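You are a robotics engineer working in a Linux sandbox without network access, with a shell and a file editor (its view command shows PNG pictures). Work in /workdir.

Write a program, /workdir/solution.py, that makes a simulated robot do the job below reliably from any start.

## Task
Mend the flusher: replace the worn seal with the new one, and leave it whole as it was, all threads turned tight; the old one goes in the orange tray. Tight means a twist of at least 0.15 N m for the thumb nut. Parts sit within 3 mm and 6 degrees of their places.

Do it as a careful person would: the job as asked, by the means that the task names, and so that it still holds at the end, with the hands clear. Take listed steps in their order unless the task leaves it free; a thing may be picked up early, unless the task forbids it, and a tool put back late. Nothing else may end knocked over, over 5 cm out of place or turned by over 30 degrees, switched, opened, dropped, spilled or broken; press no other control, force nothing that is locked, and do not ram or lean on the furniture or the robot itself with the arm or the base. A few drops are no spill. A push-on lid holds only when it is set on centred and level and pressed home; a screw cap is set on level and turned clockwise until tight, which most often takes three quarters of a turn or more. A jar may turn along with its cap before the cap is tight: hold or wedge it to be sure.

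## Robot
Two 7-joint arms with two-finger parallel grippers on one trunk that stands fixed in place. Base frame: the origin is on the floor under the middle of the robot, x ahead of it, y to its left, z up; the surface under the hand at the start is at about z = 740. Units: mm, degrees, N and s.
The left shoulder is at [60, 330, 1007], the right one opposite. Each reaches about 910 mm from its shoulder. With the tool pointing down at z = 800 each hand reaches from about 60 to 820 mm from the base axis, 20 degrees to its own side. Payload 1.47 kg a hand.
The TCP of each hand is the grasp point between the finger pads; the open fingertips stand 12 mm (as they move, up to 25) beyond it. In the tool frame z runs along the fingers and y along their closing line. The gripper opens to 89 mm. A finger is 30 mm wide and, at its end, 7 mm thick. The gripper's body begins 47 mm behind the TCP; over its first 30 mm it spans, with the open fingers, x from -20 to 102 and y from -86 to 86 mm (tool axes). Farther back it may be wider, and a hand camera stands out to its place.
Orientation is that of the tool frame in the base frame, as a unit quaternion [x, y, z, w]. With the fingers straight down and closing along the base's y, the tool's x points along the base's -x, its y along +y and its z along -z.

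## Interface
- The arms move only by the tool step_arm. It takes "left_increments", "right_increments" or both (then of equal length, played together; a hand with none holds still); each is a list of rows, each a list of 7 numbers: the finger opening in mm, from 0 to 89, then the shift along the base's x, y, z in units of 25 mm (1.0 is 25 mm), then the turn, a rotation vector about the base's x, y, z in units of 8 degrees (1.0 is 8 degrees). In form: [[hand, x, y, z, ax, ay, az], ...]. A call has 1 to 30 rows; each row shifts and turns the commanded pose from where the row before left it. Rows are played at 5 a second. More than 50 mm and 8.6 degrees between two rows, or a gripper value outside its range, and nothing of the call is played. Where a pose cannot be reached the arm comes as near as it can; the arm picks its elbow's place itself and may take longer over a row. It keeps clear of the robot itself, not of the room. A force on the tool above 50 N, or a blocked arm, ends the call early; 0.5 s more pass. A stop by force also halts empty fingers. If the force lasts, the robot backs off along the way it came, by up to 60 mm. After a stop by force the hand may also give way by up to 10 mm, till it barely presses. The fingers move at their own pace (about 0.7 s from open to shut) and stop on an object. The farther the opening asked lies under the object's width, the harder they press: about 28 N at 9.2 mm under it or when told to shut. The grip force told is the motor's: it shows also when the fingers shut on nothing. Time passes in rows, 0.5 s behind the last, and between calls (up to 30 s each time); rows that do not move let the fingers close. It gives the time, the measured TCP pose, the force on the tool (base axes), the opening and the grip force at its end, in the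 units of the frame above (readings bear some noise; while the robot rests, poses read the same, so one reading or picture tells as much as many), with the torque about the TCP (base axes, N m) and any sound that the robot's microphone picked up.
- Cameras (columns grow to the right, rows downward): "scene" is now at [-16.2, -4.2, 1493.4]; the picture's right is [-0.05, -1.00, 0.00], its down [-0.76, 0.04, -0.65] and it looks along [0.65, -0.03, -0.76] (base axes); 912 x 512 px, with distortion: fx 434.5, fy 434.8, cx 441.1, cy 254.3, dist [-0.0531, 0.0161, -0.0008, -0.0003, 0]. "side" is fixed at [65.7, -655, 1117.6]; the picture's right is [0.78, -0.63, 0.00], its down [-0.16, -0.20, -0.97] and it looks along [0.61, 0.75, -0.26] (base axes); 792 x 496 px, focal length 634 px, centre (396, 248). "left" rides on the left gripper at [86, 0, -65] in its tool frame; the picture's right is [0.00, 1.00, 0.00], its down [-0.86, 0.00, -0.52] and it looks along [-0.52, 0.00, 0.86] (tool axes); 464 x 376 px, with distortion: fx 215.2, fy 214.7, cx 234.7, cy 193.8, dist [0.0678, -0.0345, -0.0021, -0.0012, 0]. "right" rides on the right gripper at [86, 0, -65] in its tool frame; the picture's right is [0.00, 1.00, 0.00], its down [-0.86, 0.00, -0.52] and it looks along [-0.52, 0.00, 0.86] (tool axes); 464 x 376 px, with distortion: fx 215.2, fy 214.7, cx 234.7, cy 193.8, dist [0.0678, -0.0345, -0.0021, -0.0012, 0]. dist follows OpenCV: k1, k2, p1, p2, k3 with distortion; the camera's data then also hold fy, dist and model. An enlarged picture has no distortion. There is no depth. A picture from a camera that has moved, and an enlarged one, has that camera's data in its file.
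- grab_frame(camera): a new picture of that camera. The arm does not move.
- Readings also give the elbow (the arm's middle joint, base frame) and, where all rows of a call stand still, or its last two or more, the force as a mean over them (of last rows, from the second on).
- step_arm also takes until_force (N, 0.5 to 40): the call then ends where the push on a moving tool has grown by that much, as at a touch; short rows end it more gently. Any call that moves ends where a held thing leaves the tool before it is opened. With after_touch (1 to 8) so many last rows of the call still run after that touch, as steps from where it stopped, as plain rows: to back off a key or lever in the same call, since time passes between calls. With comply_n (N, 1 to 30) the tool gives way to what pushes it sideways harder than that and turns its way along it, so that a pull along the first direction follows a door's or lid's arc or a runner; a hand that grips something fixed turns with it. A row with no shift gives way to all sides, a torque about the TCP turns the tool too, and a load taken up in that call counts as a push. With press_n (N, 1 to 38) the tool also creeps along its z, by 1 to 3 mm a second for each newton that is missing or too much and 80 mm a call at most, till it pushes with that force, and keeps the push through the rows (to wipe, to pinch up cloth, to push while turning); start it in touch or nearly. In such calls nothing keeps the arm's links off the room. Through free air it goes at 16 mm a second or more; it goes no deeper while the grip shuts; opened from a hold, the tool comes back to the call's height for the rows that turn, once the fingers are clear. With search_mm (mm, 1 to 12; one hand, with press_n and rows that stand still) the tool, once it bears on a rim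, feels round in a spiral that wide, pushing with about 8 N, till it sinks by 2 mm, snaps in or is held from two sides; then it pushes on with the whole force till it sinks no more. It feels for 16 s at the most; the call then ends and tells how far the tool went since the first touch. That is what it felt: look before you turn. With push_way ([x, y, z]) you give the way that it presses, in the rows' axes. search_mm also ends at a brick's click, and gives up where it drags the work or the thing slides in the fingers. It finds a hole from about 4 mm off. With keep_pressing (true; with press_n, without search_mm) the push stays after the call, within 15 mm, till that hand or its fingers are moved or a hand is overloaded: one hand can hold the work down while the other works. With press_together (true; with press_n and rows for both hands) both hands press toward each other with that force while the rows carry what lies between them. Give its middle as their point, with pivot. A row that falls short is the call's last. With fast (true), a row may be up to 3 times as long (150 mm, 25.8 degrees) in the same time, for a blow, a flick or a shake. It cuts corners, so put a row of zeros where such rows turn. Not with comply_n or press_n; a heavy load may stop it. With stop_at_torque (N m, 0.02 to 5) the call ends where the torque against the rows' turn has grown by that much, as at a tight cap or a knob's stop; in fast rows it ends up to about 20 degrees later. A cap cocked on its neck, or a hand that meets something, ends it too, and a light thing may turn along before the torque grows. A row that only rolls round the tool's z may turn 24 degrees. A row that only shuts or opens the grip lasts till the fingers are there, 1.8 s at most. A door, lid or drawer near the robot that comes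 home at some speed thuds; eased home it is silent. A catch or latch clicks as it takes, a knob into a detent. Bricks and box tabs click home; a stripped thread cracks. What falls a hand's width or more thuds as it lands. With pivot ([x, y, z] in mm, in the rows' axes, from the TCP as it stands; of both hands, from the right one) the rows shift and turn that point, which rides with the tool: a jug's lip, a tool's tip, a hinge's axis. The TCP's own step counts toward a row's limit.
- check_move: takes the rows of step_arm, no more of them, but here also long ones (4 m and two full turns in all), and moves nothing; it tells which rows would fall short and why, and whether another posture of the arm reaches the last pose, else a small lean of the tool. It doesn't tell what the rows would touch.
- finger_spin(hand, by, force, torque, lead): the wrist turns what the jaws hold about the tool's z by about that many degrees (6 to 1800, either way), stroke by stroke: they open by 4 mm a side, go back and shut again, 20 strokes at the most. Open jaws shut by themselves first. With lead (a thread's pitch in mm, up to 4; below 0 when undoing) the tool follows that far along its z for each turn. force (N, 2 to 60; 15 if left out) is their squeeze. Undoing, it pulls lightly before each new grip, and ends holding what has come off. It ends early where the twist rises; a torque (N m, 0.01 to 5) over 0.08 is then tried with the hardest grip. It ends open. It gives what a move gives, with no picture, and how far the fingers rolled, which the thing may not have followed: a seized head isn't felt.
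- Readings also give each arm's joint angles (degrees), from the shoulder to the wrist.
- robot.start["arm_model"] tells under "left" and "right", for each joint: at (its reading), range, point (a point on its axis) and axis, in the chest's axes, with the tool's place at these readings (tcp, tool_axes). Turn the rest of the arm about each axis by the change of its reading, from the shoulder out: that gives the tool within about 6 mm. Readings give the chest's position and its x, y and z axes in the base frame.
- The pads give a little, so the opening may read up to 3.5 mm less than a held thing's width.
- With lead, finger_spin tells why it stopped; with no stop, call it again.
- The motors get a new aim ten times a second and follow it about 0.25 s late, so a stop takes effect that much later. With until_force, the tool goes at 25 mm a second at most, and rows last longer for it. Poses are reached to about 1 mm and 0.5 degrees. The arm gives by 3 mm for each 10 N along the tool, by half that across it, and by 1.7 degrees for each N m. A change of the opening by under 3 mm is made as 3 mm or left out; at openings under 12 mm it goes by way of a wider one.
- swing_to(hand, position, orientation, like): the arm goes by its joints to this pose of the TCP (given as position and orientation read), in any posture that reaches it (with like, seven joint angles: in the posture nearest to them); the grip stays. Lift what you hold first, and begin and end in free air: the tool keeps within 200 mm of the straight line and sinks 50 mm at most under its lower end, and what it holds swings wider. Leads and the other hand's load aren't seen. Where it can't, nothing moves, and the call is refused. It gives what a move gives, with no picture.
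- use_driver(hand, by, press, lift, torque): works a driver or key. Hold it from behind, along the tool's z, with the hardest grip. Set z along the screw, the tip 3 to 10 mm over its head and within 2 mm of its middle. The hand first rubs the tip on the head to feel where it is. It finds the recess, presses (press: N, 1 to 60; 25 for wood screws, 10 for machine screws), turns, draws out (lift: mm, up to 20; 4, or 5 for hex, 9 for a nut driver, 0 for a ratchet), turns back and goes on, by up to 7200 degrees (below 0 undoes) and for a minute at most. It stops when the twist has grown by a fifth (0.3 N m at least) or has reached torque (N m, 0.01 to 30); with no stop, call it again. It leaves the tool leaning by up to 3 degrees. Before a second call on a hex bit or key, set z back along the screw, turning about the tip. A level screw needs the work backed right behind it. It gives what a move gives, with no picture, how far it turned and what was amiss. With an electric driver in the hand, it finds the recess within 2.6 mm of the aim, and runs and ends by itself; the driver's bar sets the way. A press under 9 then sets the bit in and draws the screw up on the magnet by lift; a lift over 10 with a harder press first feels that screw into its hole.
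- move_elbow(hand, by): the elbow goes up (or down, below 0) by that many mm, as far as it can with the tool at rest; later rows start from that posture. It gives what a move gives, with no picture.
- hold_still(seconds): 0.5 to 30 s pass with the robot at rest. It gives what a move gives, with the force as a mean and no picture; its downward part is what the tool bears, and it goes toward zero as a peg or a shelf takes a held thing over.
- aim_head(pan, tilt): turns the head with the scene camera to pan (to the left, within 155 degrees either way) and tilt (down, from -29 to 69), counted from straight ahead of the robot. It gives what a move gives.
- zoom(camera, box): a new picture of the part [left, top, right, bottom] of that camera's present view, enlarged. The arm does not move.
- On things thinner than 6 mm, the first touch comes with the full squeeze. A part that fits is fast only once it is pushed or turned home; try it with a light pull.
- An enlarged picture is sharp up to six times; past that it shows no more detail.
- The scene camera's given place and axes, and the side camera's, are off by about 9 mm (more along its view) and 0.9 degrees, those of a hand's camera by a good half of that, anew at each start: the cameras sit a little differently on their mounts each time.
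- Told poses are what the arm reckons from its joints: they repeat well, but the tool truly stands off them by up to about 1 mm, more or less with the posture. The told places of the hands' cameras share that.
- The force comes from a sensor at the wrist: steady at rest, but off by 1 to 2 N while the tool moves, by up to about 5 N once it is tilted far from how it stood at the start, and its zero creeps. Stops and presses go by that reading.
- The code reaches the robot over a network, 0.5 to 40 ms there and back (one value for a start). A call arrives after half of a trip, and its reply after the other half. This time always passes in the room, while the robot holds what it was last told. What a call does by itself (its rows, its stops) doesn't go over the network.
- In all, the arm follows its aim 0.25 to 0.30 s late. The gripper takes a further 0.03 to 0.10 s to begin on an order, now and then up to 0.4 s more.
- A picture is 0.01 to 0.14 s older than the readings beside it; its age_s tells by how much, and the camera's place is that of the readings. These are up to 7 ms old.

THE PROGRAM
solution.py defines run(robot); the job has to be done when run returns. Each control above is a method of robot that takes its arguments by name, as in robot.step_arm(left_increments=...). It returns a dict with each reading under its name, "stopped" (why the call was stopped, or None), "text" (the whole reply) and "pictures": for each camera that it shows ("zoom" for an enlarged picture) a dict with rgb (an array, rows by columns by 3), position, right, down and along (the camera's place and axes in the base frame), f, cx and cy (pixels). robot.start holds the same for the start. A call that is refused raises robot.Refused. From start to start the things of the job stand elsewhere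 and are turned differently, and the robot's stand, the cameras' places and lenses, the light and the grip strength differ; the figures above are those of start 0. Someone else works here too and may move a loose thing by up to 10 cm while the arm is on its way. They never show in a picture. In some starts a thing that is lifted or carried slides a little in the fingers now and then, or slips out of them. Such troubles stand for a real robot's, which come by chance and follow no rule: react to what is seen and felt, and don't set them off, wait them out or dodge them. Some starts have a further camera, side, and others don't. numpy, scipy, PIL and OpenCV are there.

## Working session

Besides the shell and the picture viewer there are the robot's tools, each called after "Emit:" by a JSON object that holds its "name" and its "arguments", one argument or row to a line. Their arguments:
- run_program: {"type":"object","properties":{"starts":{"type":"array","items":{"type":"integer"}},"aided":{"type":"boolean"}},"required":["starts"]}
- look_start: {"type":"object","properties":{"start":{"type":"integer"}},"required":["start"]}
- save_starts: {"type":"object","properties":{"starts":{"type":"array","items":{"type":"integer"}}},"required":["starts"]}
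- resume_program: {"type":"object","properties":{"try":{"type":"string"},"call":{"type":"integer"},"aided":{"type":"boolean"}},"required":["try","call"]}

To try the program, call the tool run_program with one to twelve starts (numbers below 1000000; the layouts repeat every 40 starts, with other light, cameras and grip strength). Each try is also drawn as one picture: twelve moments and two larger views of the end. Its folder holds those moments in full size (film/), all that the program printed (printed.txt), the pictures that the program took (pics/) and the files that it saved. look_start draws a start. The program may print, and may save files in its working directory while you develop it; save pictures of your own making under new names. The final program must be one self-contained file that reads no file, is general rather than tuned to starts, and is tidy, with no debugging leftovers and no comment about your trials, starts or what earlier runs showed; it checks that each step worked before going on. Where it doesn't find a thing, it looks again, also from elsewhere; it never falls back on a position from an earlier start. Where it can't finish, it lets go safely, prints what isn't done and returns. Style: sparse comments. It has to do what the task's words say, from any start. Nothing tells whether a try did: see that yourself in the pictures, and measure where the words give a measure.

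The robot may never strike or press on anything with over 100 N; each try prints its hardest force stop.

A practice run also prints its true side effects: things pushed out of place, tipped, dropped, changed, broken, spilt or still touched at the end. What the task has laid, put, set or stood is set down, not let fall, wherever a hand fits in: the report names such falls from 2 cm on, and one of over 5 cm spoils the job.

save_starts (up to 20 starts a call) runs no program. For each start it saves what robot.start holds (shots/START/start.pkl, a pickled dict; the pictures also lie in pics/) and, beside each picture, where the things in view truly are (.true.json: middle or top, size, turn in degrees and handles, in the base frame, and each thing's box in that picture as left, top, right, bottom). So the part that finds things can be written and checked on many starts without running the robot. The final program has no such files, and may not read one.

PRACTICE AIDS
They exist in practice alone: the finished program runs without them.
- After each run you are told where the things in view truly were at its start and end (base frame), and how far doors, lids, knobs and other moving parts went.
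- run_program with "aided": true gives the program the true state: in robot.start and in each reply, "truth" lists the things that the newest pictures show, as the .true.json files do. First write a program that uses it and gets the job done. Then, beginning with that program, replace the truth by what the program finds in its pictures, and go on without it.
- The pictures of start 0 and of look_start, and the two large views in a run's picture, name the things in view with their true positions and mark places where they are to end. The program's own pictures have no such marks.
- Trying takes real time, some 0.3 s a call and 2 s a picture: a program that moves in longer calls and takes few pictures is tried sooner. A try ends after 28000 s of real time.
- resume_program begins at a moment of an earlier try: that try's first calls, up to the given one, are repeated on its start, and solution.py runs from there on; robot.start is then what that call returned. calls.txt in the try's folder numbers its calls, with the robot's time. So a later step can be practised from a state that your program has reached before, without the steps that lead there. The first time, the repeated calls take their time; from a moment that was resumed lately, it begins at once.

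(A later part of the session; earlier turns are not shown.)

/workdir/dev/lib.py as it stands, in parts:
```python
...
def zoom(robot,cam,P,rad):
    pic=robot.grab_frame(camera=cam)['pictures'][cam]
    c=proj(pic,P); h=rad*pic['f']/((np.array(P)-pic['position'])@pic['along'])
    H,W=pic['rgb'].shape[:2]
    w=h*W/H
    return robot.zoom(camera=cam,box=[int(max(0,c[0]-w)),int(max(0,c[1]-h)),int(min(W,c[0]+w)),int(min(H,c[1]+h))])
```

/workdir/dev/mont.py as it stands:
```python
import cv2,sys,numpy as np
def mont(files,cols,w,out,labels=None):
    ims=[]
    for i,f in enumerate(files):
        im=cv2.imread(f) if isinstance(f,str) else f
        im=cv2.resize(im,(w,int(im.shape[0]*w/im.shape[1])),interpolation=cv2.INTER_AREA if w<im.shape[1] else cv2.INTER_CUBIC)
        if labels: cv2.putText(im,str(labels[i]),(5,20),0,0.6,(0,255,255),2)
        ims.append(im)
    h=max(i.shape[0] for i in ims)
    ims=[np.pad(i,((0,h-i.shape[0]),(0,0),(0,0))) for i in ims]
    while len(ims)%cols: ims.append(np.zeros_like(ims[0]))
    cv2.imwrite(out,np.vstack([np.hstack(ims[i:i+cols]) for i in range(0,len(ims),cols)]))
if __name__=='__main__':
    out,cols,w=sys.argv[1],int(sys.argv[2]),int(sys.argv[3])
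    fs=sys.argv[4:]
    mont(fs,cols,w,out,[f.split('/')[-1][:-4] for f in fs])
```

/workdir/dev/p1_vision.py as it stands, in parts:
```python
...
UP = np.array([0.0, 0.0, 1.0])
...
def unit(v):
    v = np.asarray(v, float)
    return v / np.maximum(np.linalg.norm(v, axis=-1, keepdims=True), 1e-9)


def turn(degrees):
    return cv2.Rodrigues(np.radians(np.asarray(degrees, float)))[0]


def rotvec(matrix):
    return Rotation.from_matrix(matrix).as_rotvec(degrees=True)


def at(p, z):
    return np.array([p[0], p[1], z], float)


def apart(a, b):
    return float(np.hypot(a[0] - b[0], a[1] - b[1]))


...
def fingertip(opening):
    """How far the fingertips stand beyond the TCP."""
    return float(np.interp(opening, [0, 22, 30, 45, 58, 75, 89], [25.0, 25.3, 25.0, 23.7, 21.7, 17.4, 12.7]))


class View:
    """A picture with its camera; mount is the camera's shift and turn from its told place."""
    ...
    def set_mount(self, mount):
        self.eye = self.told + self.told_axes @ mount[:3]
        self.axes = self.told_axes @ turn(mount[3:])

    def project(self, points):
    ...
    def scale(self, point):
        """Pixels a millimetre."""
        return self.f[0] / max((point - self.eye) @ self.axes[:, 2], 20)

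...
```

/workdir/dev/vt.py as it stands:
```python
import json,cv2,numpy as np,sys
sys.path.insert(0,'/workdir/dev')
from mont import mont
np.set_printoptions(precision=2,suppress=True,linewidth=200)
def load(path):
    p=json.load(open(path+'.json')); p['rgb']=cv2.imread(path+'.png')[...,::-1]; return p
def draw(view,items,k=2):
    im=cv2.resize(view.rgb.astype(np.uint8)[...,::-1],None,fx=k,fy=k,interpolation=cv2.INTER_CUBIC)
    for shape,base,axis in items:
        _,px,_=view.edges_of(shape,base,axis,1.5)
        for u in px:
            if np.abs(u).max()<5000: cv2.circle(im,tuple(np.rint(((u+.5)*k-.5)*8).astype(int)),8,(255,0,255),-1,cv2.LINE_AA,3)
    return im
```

View /workdir/start0/pics/000_scene.png

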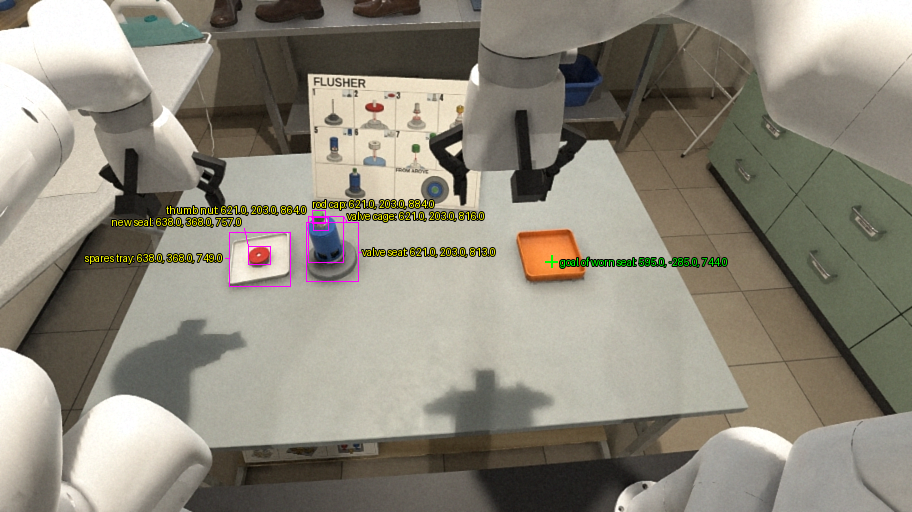

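```bash
cd /workdir; python3 -c "
import pickle,pprint
d=pickle.load(open('shots/0/start.pkl','rb'))
print(d.keys()); pprint.pprint(d['arm_model'],width=200); print(d['text'][:1500])
"; cat dev/t2.py; cat runs/008_start0/calls.txt | tail -30; ls runs/008_start0 runs/008_start0/film
```

```text
dict_keys(['stopped', 'text', 'time_s', 'left_position', 'left_orientation', 'left_ft_force', 'left_wrist_torque', 'left_gripper_width', 'left_gripper_force', 'left_joint angles', 'left_elbow', 'right_position', 'right_orientation', 'right_ft_force', 'right_wrist_torque', 'right_gripper_width', 'right_gripper_force', 'right_joint angles', 'right_elbow', 'chest position', 'chest axes', 'head pan, tilt', 'pictures', 'arm_model'])
{'left': {'at': [-60.04, -19.28, 49.01, 113.63, 14.66, 79.62, 164.6],
          'axis': [[0.0, 0.0, -1.0], [-0.8664, 0.4993, 0.0], [0.1649, 0.2861, -0.9439], [-0.2125, 0.9448, 0.2492], [-0.9485, -0.2608, 0.1799], [-0.2651, 0.9642, 0.0002], [-0.0003, -0.0003, 1.0]],
          'point': [[60.0, 330.0, 0.0], [60.0, 330.0, 0.0], [11.7, 246.2, 276.6], [62.3, 254.6, 287.9], [405.3, 328.5, 300.1], [405.3, 328.5, 300.1], [478.6, 348.7, 203.1]],
          'range': [[-175.0, 175.0], [-116.0, 118.0], [-175.0, 175.0], [-3.0, 181.0], [-175.0, 175.0], [-95.0, 178.0], [-175.0, 175.0]],
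          'slides': [False, False, False, False, False, False, False],
          'tcp': [478.7, 348.7, 53.3],
          'tool_axes': [[-1.0, 0.0004, -0.0003], [0.0004, 1.0, 0.0003], [0.0003, 0.0003, -1.0]]},
 'right': {'at': [47.7, -15.15, -9.92, 102.52, -2.56, 92.34, -141.93],
           'axis': [[0.0, 0.0, 1.0], [-0.7396, 0.673, 0.0], [-0.1759, -0.1933, 0.9652], [-0.6166, 0.786, 0.045], [0.7872, 0.6152, 0.042], [-0.6158, 0.7879, 0.0004], [0.0008, 0.0011, -1.0]],
           'point': [[60.0, -330.0, 0.0], [60.0, -330.0, 0.0], [8.5, -386.6, 282.8], [48.8, -355.8, 296.3], [318.0, -149.8, 388.1], [318.0, -149.8, 388.1], [377.9, -102.9, 291.2]],
           'range': [[-175.0, 175.0], [-116.0, 118.0], [-175.0, 175.0], [-3.0, 181.0], [-175.0, 175.0], [-95.0, 178.0], [-175.0, 175.0]],
           'slides': [False, False, False, False, False, False, False],
           'tcp': [378.0, -102.8, 141.4],
           'tool_axes': [[-1.0, 0.001, -0.0008], [0.001, 1.0, 0.0011], [0.0008, 0.0011, -1.0]]}}
time_s: 0.0
left_position: [478.8, 348.7, 1060.4]
left_orientation: [0.0, 1.0, 0.0, 0.0]
left_ft_force: [0.0, 0.0, 0.0]
left_wrist_torque: [0.0, 0.0, 0.0]
left_gripper_width: 88.8
left_gripper_force: 0.1
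left_joint angles: [-60.0, -19.3, 49.0, 113.6, 14.7, 79.6, 164.6]
left_elbow: [62.0, 255.1, 1295.0]
right_position: [378.0, -102.9, 1148.4]
right_orientation: [0.001, 1.0, 0.001, 0.0]
right_ft_force: [0.0, 0.0, 0.0]
right_wrist_torque: [0.0, 0.0, 0.0]
right_gripper_width: 88.8
right_gripper_force: 0.0
right_joint angles: [47.7, -15.1, -9.9, 102.5, -2.6, 92.3, -141.9]
right_elbow: [48.9, -355.9, 1303.2]
chest position: [0.1, -0.1, 1006.9]
chest axes: [[1.0, 0.0, 0.0], [0.0, 1.0, 0.0], [0.0, 0.0, 1.0]]
head pan, tilt: [-2.8, 49.3]
from vt import *
from p1_vision import *
import pickle,glob
R='/workdir/runs/003_start0/pics/'
a=View(load(R+'002_zoom')); b=View(load(R+'003_zoom'))
P=[]
for u,v in (((160,32),(275,14)),((772,60),(657,63)),((183,462),(128,325)),((738,500),(455,492))):
    A=np.zeros((3,3));B=np.zeros(3)
    for w,px in((a,u),(b,v)):
        d=unit(w.axes@np.append((np.array(px)-w.c)/w.f,1)); M=np.eye(3)-np.outer(d,d);A+=M;B+=M@w.eye
    p=np.linalg.solve(A,B); P.append(p); print(p,(p-[886,46,0])@turn([0,0,-10]))
print(np.linalg.norm(P[0]-P[2]),np.linalg.norm(P[1]-P[3]))
st={}
for s in range(40):
    d=pickle.load(open(f'../shots/{s}/start.pkl','rb'))
    th={t['name']:t for f in glob.glob(f'../shots/{s}/pics/*.true.json') for t in json.load(open(f))['things']}
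    v=View(d['pictures']['scene']); hsv=cv2.cvtColor(v.rgb/255,cv2.COLOR_RGB2HSV)
    for n,k,off in(('valve cage','centre',[-29,0,15]),('orange tray','top',[0,0,0]),('valve cage','centre',[-130,0,-76])):
        u=np.rint(v.project(np.array(th[n][k])+off)).astype(int); st.setdefault((n,off[2]),[]).append(hsv[u[1],u[0]])
    if s<12: print(s,v.f,{c:(p['rgb'].shape[:2],p['f']) for c,p in d['pictures'].items() if c in('left','right')})
for k,x in st.items(): print(k,np.percentile(x,[10,25,50,75,90],axis=0).T)
79 279.9 s grab_frame
80 280.0 s zoom
81 281.1 s step_arm
82 282.1 s hold_still
83 283.5 s step_arm
84 283.5 s grab_frame
85 283.5 s zoom
86 285.1 s step_arm
87 286.6 s step_arm
88 287.8 s step_arm
89 289.7 s step_arm
90 291.7 s step_arm
91 291.7 s grab_frame
92 291.7 s zoom
93 291.7 s grab_frame
94 291.7 s zoom
95 294.2 s step_arm
96 296.0 s step_arm
97 297.9 s step_arm
98 299.2 s step_arm
99 300.2 s step_arm
100 300.2 s grab_frame
101 300.2 s zoom
102 301.5 s step_arm
103 303.9 s step_arm
104 303.9 s grab_frame
105 303.9 s zoom
106 305.4 s step_arm
107 305.4 s grab_frame
108 305.4 s zoom
runs/008_start0:
calls.txt
film
film.png
pics
printed.txt
solution.py

runs/008_start0/film:
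00_71s.png
01_106s.png
02_106s.png
03_170s.png
04_234s.png
05_249s.png
06_249s.png
07_263s.png
08_279s.png
09_294s.png
10_294s.png
11_305s.png
```

```bash
cd /workdir; python3 dev/mont.py dev/m0.png 3 600 runs/004_start0/pics/064_zoom.png runs/005_start0/pics/037_zoom.png runs/007_start0/pics/068_zoom.png runs/007_start0/pics/089_zoom.png runs/007_start0/pics/095_zoom.png runs/008_start0/pics/118_zoom.png runs/008_start0/pics/122_zoom.png runs/008_start0/pics/110_zoom.png start0/pics/000_side.png
```

```text
(no output)
```

View /workdir/dev/m0.png

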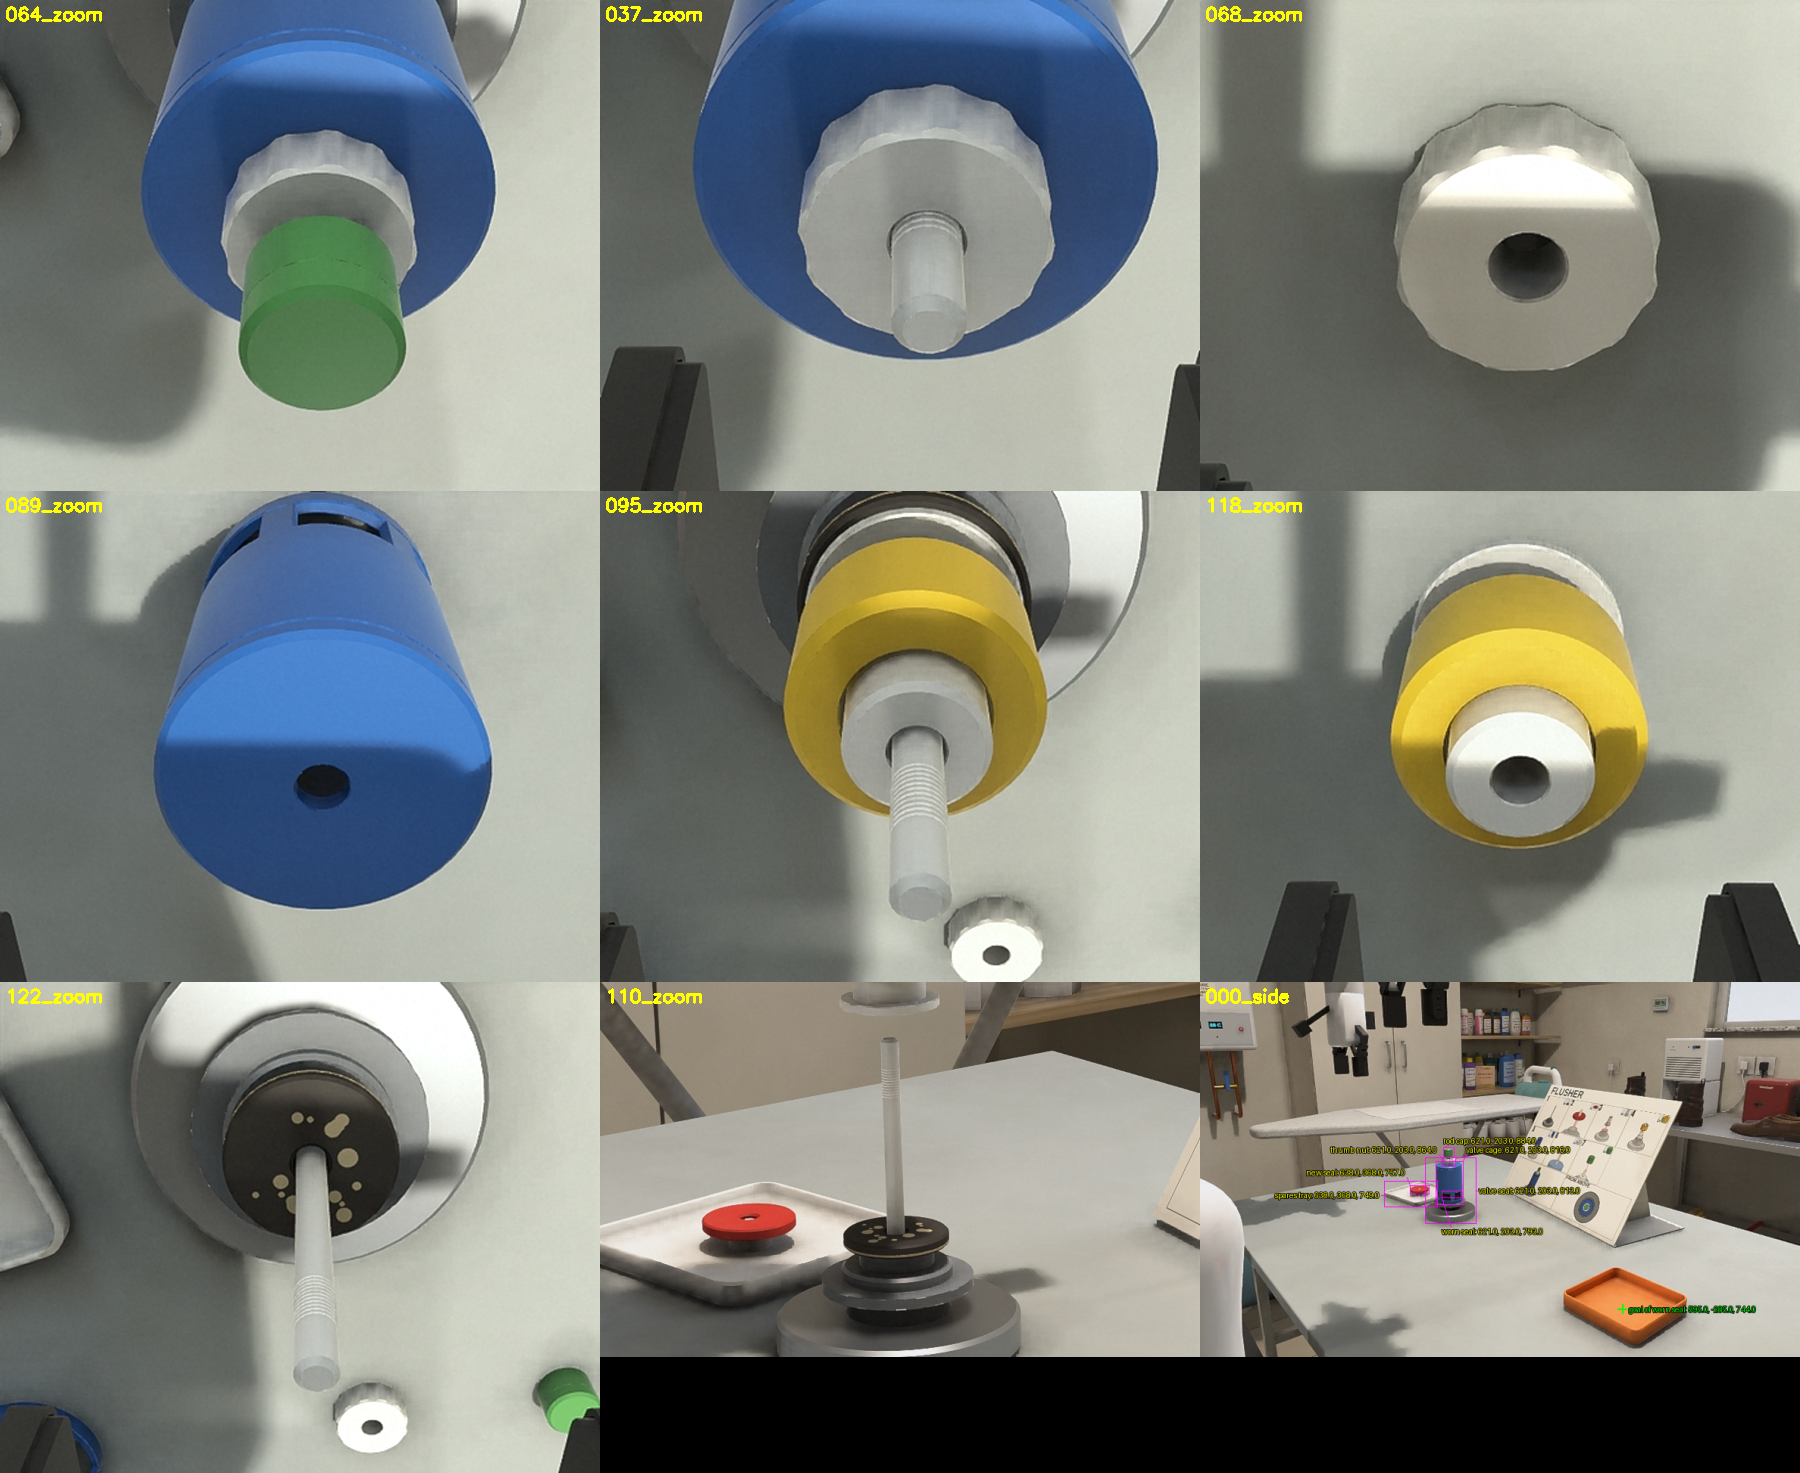

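```bash
cd /workdir/dev; cat > p2_arm.py <<'EOF'
from p1_vision import *  #D


# ---------------------------------------------------------------- arms

class Trouble(Exception):
    """A step didn't work; it can be tried again."""


class Lost(Trouble):
    """What the hand held has left it."""


Pose = namedtuple("Pose", "place axes")


def tool(heading, tilt=0.0):
    """Fingers down and leaning by tilt towards the heading, on which side the camera is."""
    return turn(heading * UP) @ np.diag([1.0, -1.0, -1.0]) @ turn([0, tilt, 0])


def raised(pose, z):
    return Pose(pose.place + z * UP, pose.axes)


def between(a, b, share):
    return Pose(a.place + share * (b.place - a.place), turn(share * rotvec(b.axes @ a.axes.T)) @ a.axes)


def angle(a, b):
    return float(np.linalg.norm(rotvec(b.axes @ a.axes.T)))


def hand_balls(opening):
    """The hand as balls (x, y, z, radius) in the tool frame."""
    tip, half = fingertip(opening), opening / 2
    balls = [(0, 0, -71, 24), (0, 0, -160, 48), (0, 0, -220, 52), (85, 0, -80, 25), (55, 0, -115, 22)]
    for s in (1, -1):
        for back, r in ((4, 4), (13, 5), (25, 7), (42, 10)):
            balls += [(x, s * (half + r), tip - back, r) for x in (r - 15, 0, 15 - r)]
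        balls += [(0, s * (half + 20), tip - 65, 21), (0, s * 35, -71, 24), (0, s * 25, -110, 42)]
    return np.array(balls, float)


def enlarged(robot, camera, view, points):
    """A picture of that part of the view which holds the points."""
    pixels = np.clip(view.project(points), 0, view.size)
    low, high = pixels.min(0), pixels.max(0)
    half = np.clip(((high - low) / view.size).max(), 1 / 6, 1) * view.size / 2
    middle = np.clip((low + high) / 2, half, view.size - half)
    box = [int(round(n)) for n in (*(middle - half), *(middle + half))]
    return robot.zoom(camera=camera, box=box)["pictures"]["zoom"]


class Arm:
    def __init__(self, robot, side):
        self.robot, self.side = robot, side
        model = robot.start["arm_model"][side]
        joints = np.array(model["point"])
        self.shoulder = robot.start["chest position"] + joints[1] @ np.array(robot.start["chest axes"])
        self.upper, self.fore = np.linalg.norm(joints[[3, 5]] - joints[[1, 3]], axis=1)
        hand = model["tcp"] - joints[5]
        self.drop, self.jut = abs(hand @ model["axis"][6]), np.linalg.norm(np.cross(hand, model["axis"][6]))
        self.swivel = round(model["axis"][0][2])
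        self.read(robot.start)
        self.aim, self.opening = self.told, min(self.width, 89.0)
        self.lens = View(robot.start["pictures"][side])
        self.lens_pose = Pose((self.lens.told - self.told.place) @ self.told.axes, self.told.axes.T @ self.lens.told_axes)
        self.mount = np.zeros(6)
        self.calibrated = False
        self.part = None
        self.hold = None

    def read(self, reply):
        side = self.side
        self.told = Pose(np.array(reply[side + "_position"], float),
                         Rotation.from_quat(reply[side + "_orientation"]).as_matrix())
        self.force = np.array(reply[side + "_ft_force"], float)
        self.torque = np.array(reply[side + "_wrist_torque"], float)
        self.width = reply[side + "_gripper_width"]
        self.joints = np.array(reply[side + "_joint angles"], float)
        self.stopped = reply.get("stopped") or ""
        self.text = reply["text"]

    def heading(self, point):
        return float(np.degrees(np.arctan2(*(point - self.shoulder)[1::-1])))

    def skeleton(self, pose):
        """Elbow and wrist with the elbow up, and how much reach is to spare."""
        along = pose.axes[:, 2]
        flange = pose.place - self.drop * along
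        wrist = flange - self.jut * unit(np.cross(along, np.cross(at(flange - self.shoulder, 0), -UP)))
        length = np.linalg.norm(wrist - self.shoulder)
        way = (wrist - self.shoulder) / length
        out = (self.upper ** 2 - self.fore ** 2 + length ** 2) / (2 * length)
        elbow = self.shoulder + out * way + np.sqrt(max(self.upper ** 2 - out ** 2, 0)) * unit(UP - way[2] * way)
        return elbow, wrist, min(self.upper + self.fore - length, apart(wrist, self.shoulder) - 130)

    def balls(self, pose, opening):
        elbow, wrist, _ = self.skeleton(pose)
        balls = hand_balls(opening)
        balls[:, :3] = pose.place + balls[:, :3] @ pose.axes.T
        return np.vstack([balls, np.column_stack([np.linspace(elbow, wrist, 9), np.full(9, 60.0)])])

    def play(self, goal, step, **options):
        """A straight move of the aim, in rows of step mm; tells whether it ran to its end."""
        shift, spin = goal.place - self.aim.place, rotvec(goal.axes @ self.aim.axes.T)
        count = int(max(1, np.ceil(np.linalg.norm(shift) / step - 1e-6), np.ceil(np.linalg.norm(spin) / 8)))
        row = [float(n) for n in (self.opening, *(shift / count / 25), *(spin / count / 8))]
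        for done in range(0, count, 30):
            self.read(self.robot.step_arm(**{self.side + "_increments": [row] * min(30, count - done)}, **options))
            if self.stopped:
                break
        on_line = self.aim.place + unit(shift) * ((self.told.place - self.aim.place) @ unit(shift))
        if not self.stopped:
            self.aim = goal
        elif np.linalg.norm(on_line - self.told.place) < 2 and np.linalg.norm(spin) < 1:
            self.aim = Pose(on_line, goal.axes)
        else:
            self.aim = self.told
        self.check_hold()
        return not self.stopped

    def check_hold(self):
        if self.part and self.width < self.part.width - 6:
            part, self.part = self.part, None
            raise Lost(f"the {part.name} has left the hand")

    def move(self, goal, step=40.0):
        """A move through free air."""
        arrived = self.play(goal, step)
        gap, off = np.linalg.norm(self.told.place - self.aim.place), angle(self.told, self.aim)
        self.aim = between(self.aim, self.told, 1.0 if gap > 1.5 or off > 1 else 0.25)
        if not arrived or gap > 6 or off > 4:
            raise Trouble(f"the {self.side} arm didn't get where it was sent ({self.stopped or 'fell short'})")

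    def feel(self, goal, force=4.0, step=5.0):
        """A slow move that ends at a touch; tells whether it got through untouched."""
        return self.play(goal, step, until_force=force)

    def grip(self, opening):
        self.opening = float(np.clip(opening, 0, 89))
        self.play(self.aim, 1.0)

    def let_go(self, opening):
        self.part = None
        self.grip(opening)

    def rest(self, seconds=0.5):
        self.read(self.robot.hold_still(seconds=seconds))

    def spin(self, **options):
        self.read(self.robot.finger_spin(hand=self.side, **options))
        self.aim, self.opening = self.told, min(self.width, 89.0)

    def swing(self, goal):
        """By the joints, into the posture with the elbow up and the wrist in the middle of its range."""
        like = [self.swivel * self.heading(goal.place), -20.0, 0.0, 100.0, 0.0, 90.0, 0.0]
        self.read(self.robot.swing_to(hand=self.side, position=goal.place.tolist(), like=like,
                                      orientation=Rotation.from_matrix(goal.axes).as_quat().tolist()))
        self.aim = self.told

    def lift_elbow(self):
        if self.skeleton(self.told)[0][2] - self.robot_elbow > 25:
            self.read(self.robot.move_elbow(hand=self.side, by=300))
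            self.aim = self.told

    def look(self, points=None):
        """A view from the hand's camera, enlarged to the points if some are given."""
        if points is None:
            picture = self.robot.grab_frame(camera=self.side)["pictures"][self.side]
        else:
            self.lens.told = self.told.place + self.told.axes @ self.lens_pose.place
            self.lens.told_axes = self.told.axes @ self.lens_pose.axes
            self.lens.set_mount(self.mount)
            picture = enlarged(self.robot, self.side, self.lens, points)
        return View(picture, self.mount, (*self.told, self.width))
EOF
cat > t4.py <<'EOF'
from vt import *
from p2_arm import *
import pickle
class R: pass
ims=[]
for s,cam in ((0,'side'),(0,'scene'),(3,'scene'),(10,'scene')):
    r=R(); r.start=pickle.load(open(f'../shots/{s}/start.pkl','rb'))
    v=View(r.start['pictures'][cam]); im=cv2.resize(v.rgb.astype(np.uint8)[...,::-1],None,fx=2,fy=2)
    for side in('left','right'):
        a=Arm(r,side); print(a.shoulder,a.upper,a.fore,a.drop,a.jut,a.lens_pose.place,a.skeleton(a.told),r.start[side+'_elbow'])
        for b in a.balls(a.told,89)[:-9]:
            u=v.project(b[:3])*2; cv2.circle(im,tuple(np.rint(u).astype(int)),int(b[3]*v.scale(b[:3])*2),(0,255,0),1)
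    ims.append(im)
mont(ims,2,1000,'v.png')
EOF
python3 t4.py
```

```text
[  60.1  329.9 1006.9] 297.6186486092563 351.0826825692204 246.82808 76.03782565647703 [ 87.2   0.2 -64.2] (array([  52.12,  329.54, 1304.41]), array([ 402.84,  345.29, 1307.23]), np.float64(192.73685079820865)) [62.0, 255.1, 1295.0]
[  60.1 -330.1 1006.9] 297.6319371304094 351.1863892578982 246.79970000000003 75.89414614584251 [ 86.     0.16 -64.4 ] (array([  40.18, -344.31, 1303.52]), array([ 316.21, -147.46, 1395.11]), np.float64(149.16150841025132)) [48.9, -355.9, 1303.2]
[  60.1  329.9 1006.9] 297.6186486092563 351.0826825692204 246.82808 76.03782565647703 [ 87.2   0.2 -64.2] (array([  52.12,  329.54, 1304.41]), array([ 402.84,  345.29, 1307.23]), np.float64(192.73685079820865)) [62.0, 255.1, 1295.0]
[  60.1 -330.1 1006.9] 297.6319371304094 351.1863892578982 246.79970000000003 75.89414614584251 [ 86.     0.16 -64.4 ] (array([  40.18, -344.31, 1303.52]), array([ 316.21, -147.46, 1395.11]), np.float64(149.16150841025132)) [48.9, -355.9, 1303.2]
[  59.97  330.12 1007.  ] 297.6218573962605 351.19335130380813 246.79562 76.00666165321631 [ 86.9  -0.2 -64.6] (array([  -0.82,  365.81, 1296.15]), array([ 294.56,  192.38, 1373.7 ]), 142.03660519732915) [15.0, 390.0, 1295.0]
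[  60.23 -329.88 1007.  ] 297.68723519828654 351.2037727587789 246.77916000000005 75.99028149799422 [ 86.13   0.2  -64.43] (array([ -47.85, -376.11, 1280.49]), array([ 257.53, -245.48, 1394.62]), 84.58565835149531) [17.1, -471.0, 1264.8]
[  60.   330.1 1006.9] 297.69059440969914 351.2086844028775 246.82736999999997 75.95971359249388 [ 86.    0.1 -64.4] (array([  65.62,  327.18, 1304.52]), array([ 377.13,  164.98, 1303.53]), np.float64(184.33363600425463)) [73.3, 340.8, 1304.0]
[  60.  -329.9 1006.9] 297.6299884084263 351.14579593097795 246.7845 75.94943868522006 [ 86.2   -0.13 -64.5 ] (array([ -12.3 , -370.73, 1292.71]), array([ 289.57, -200.25, 1348.56]), 133.6464489072796) [34.1, -434.9, 1284.1]
```

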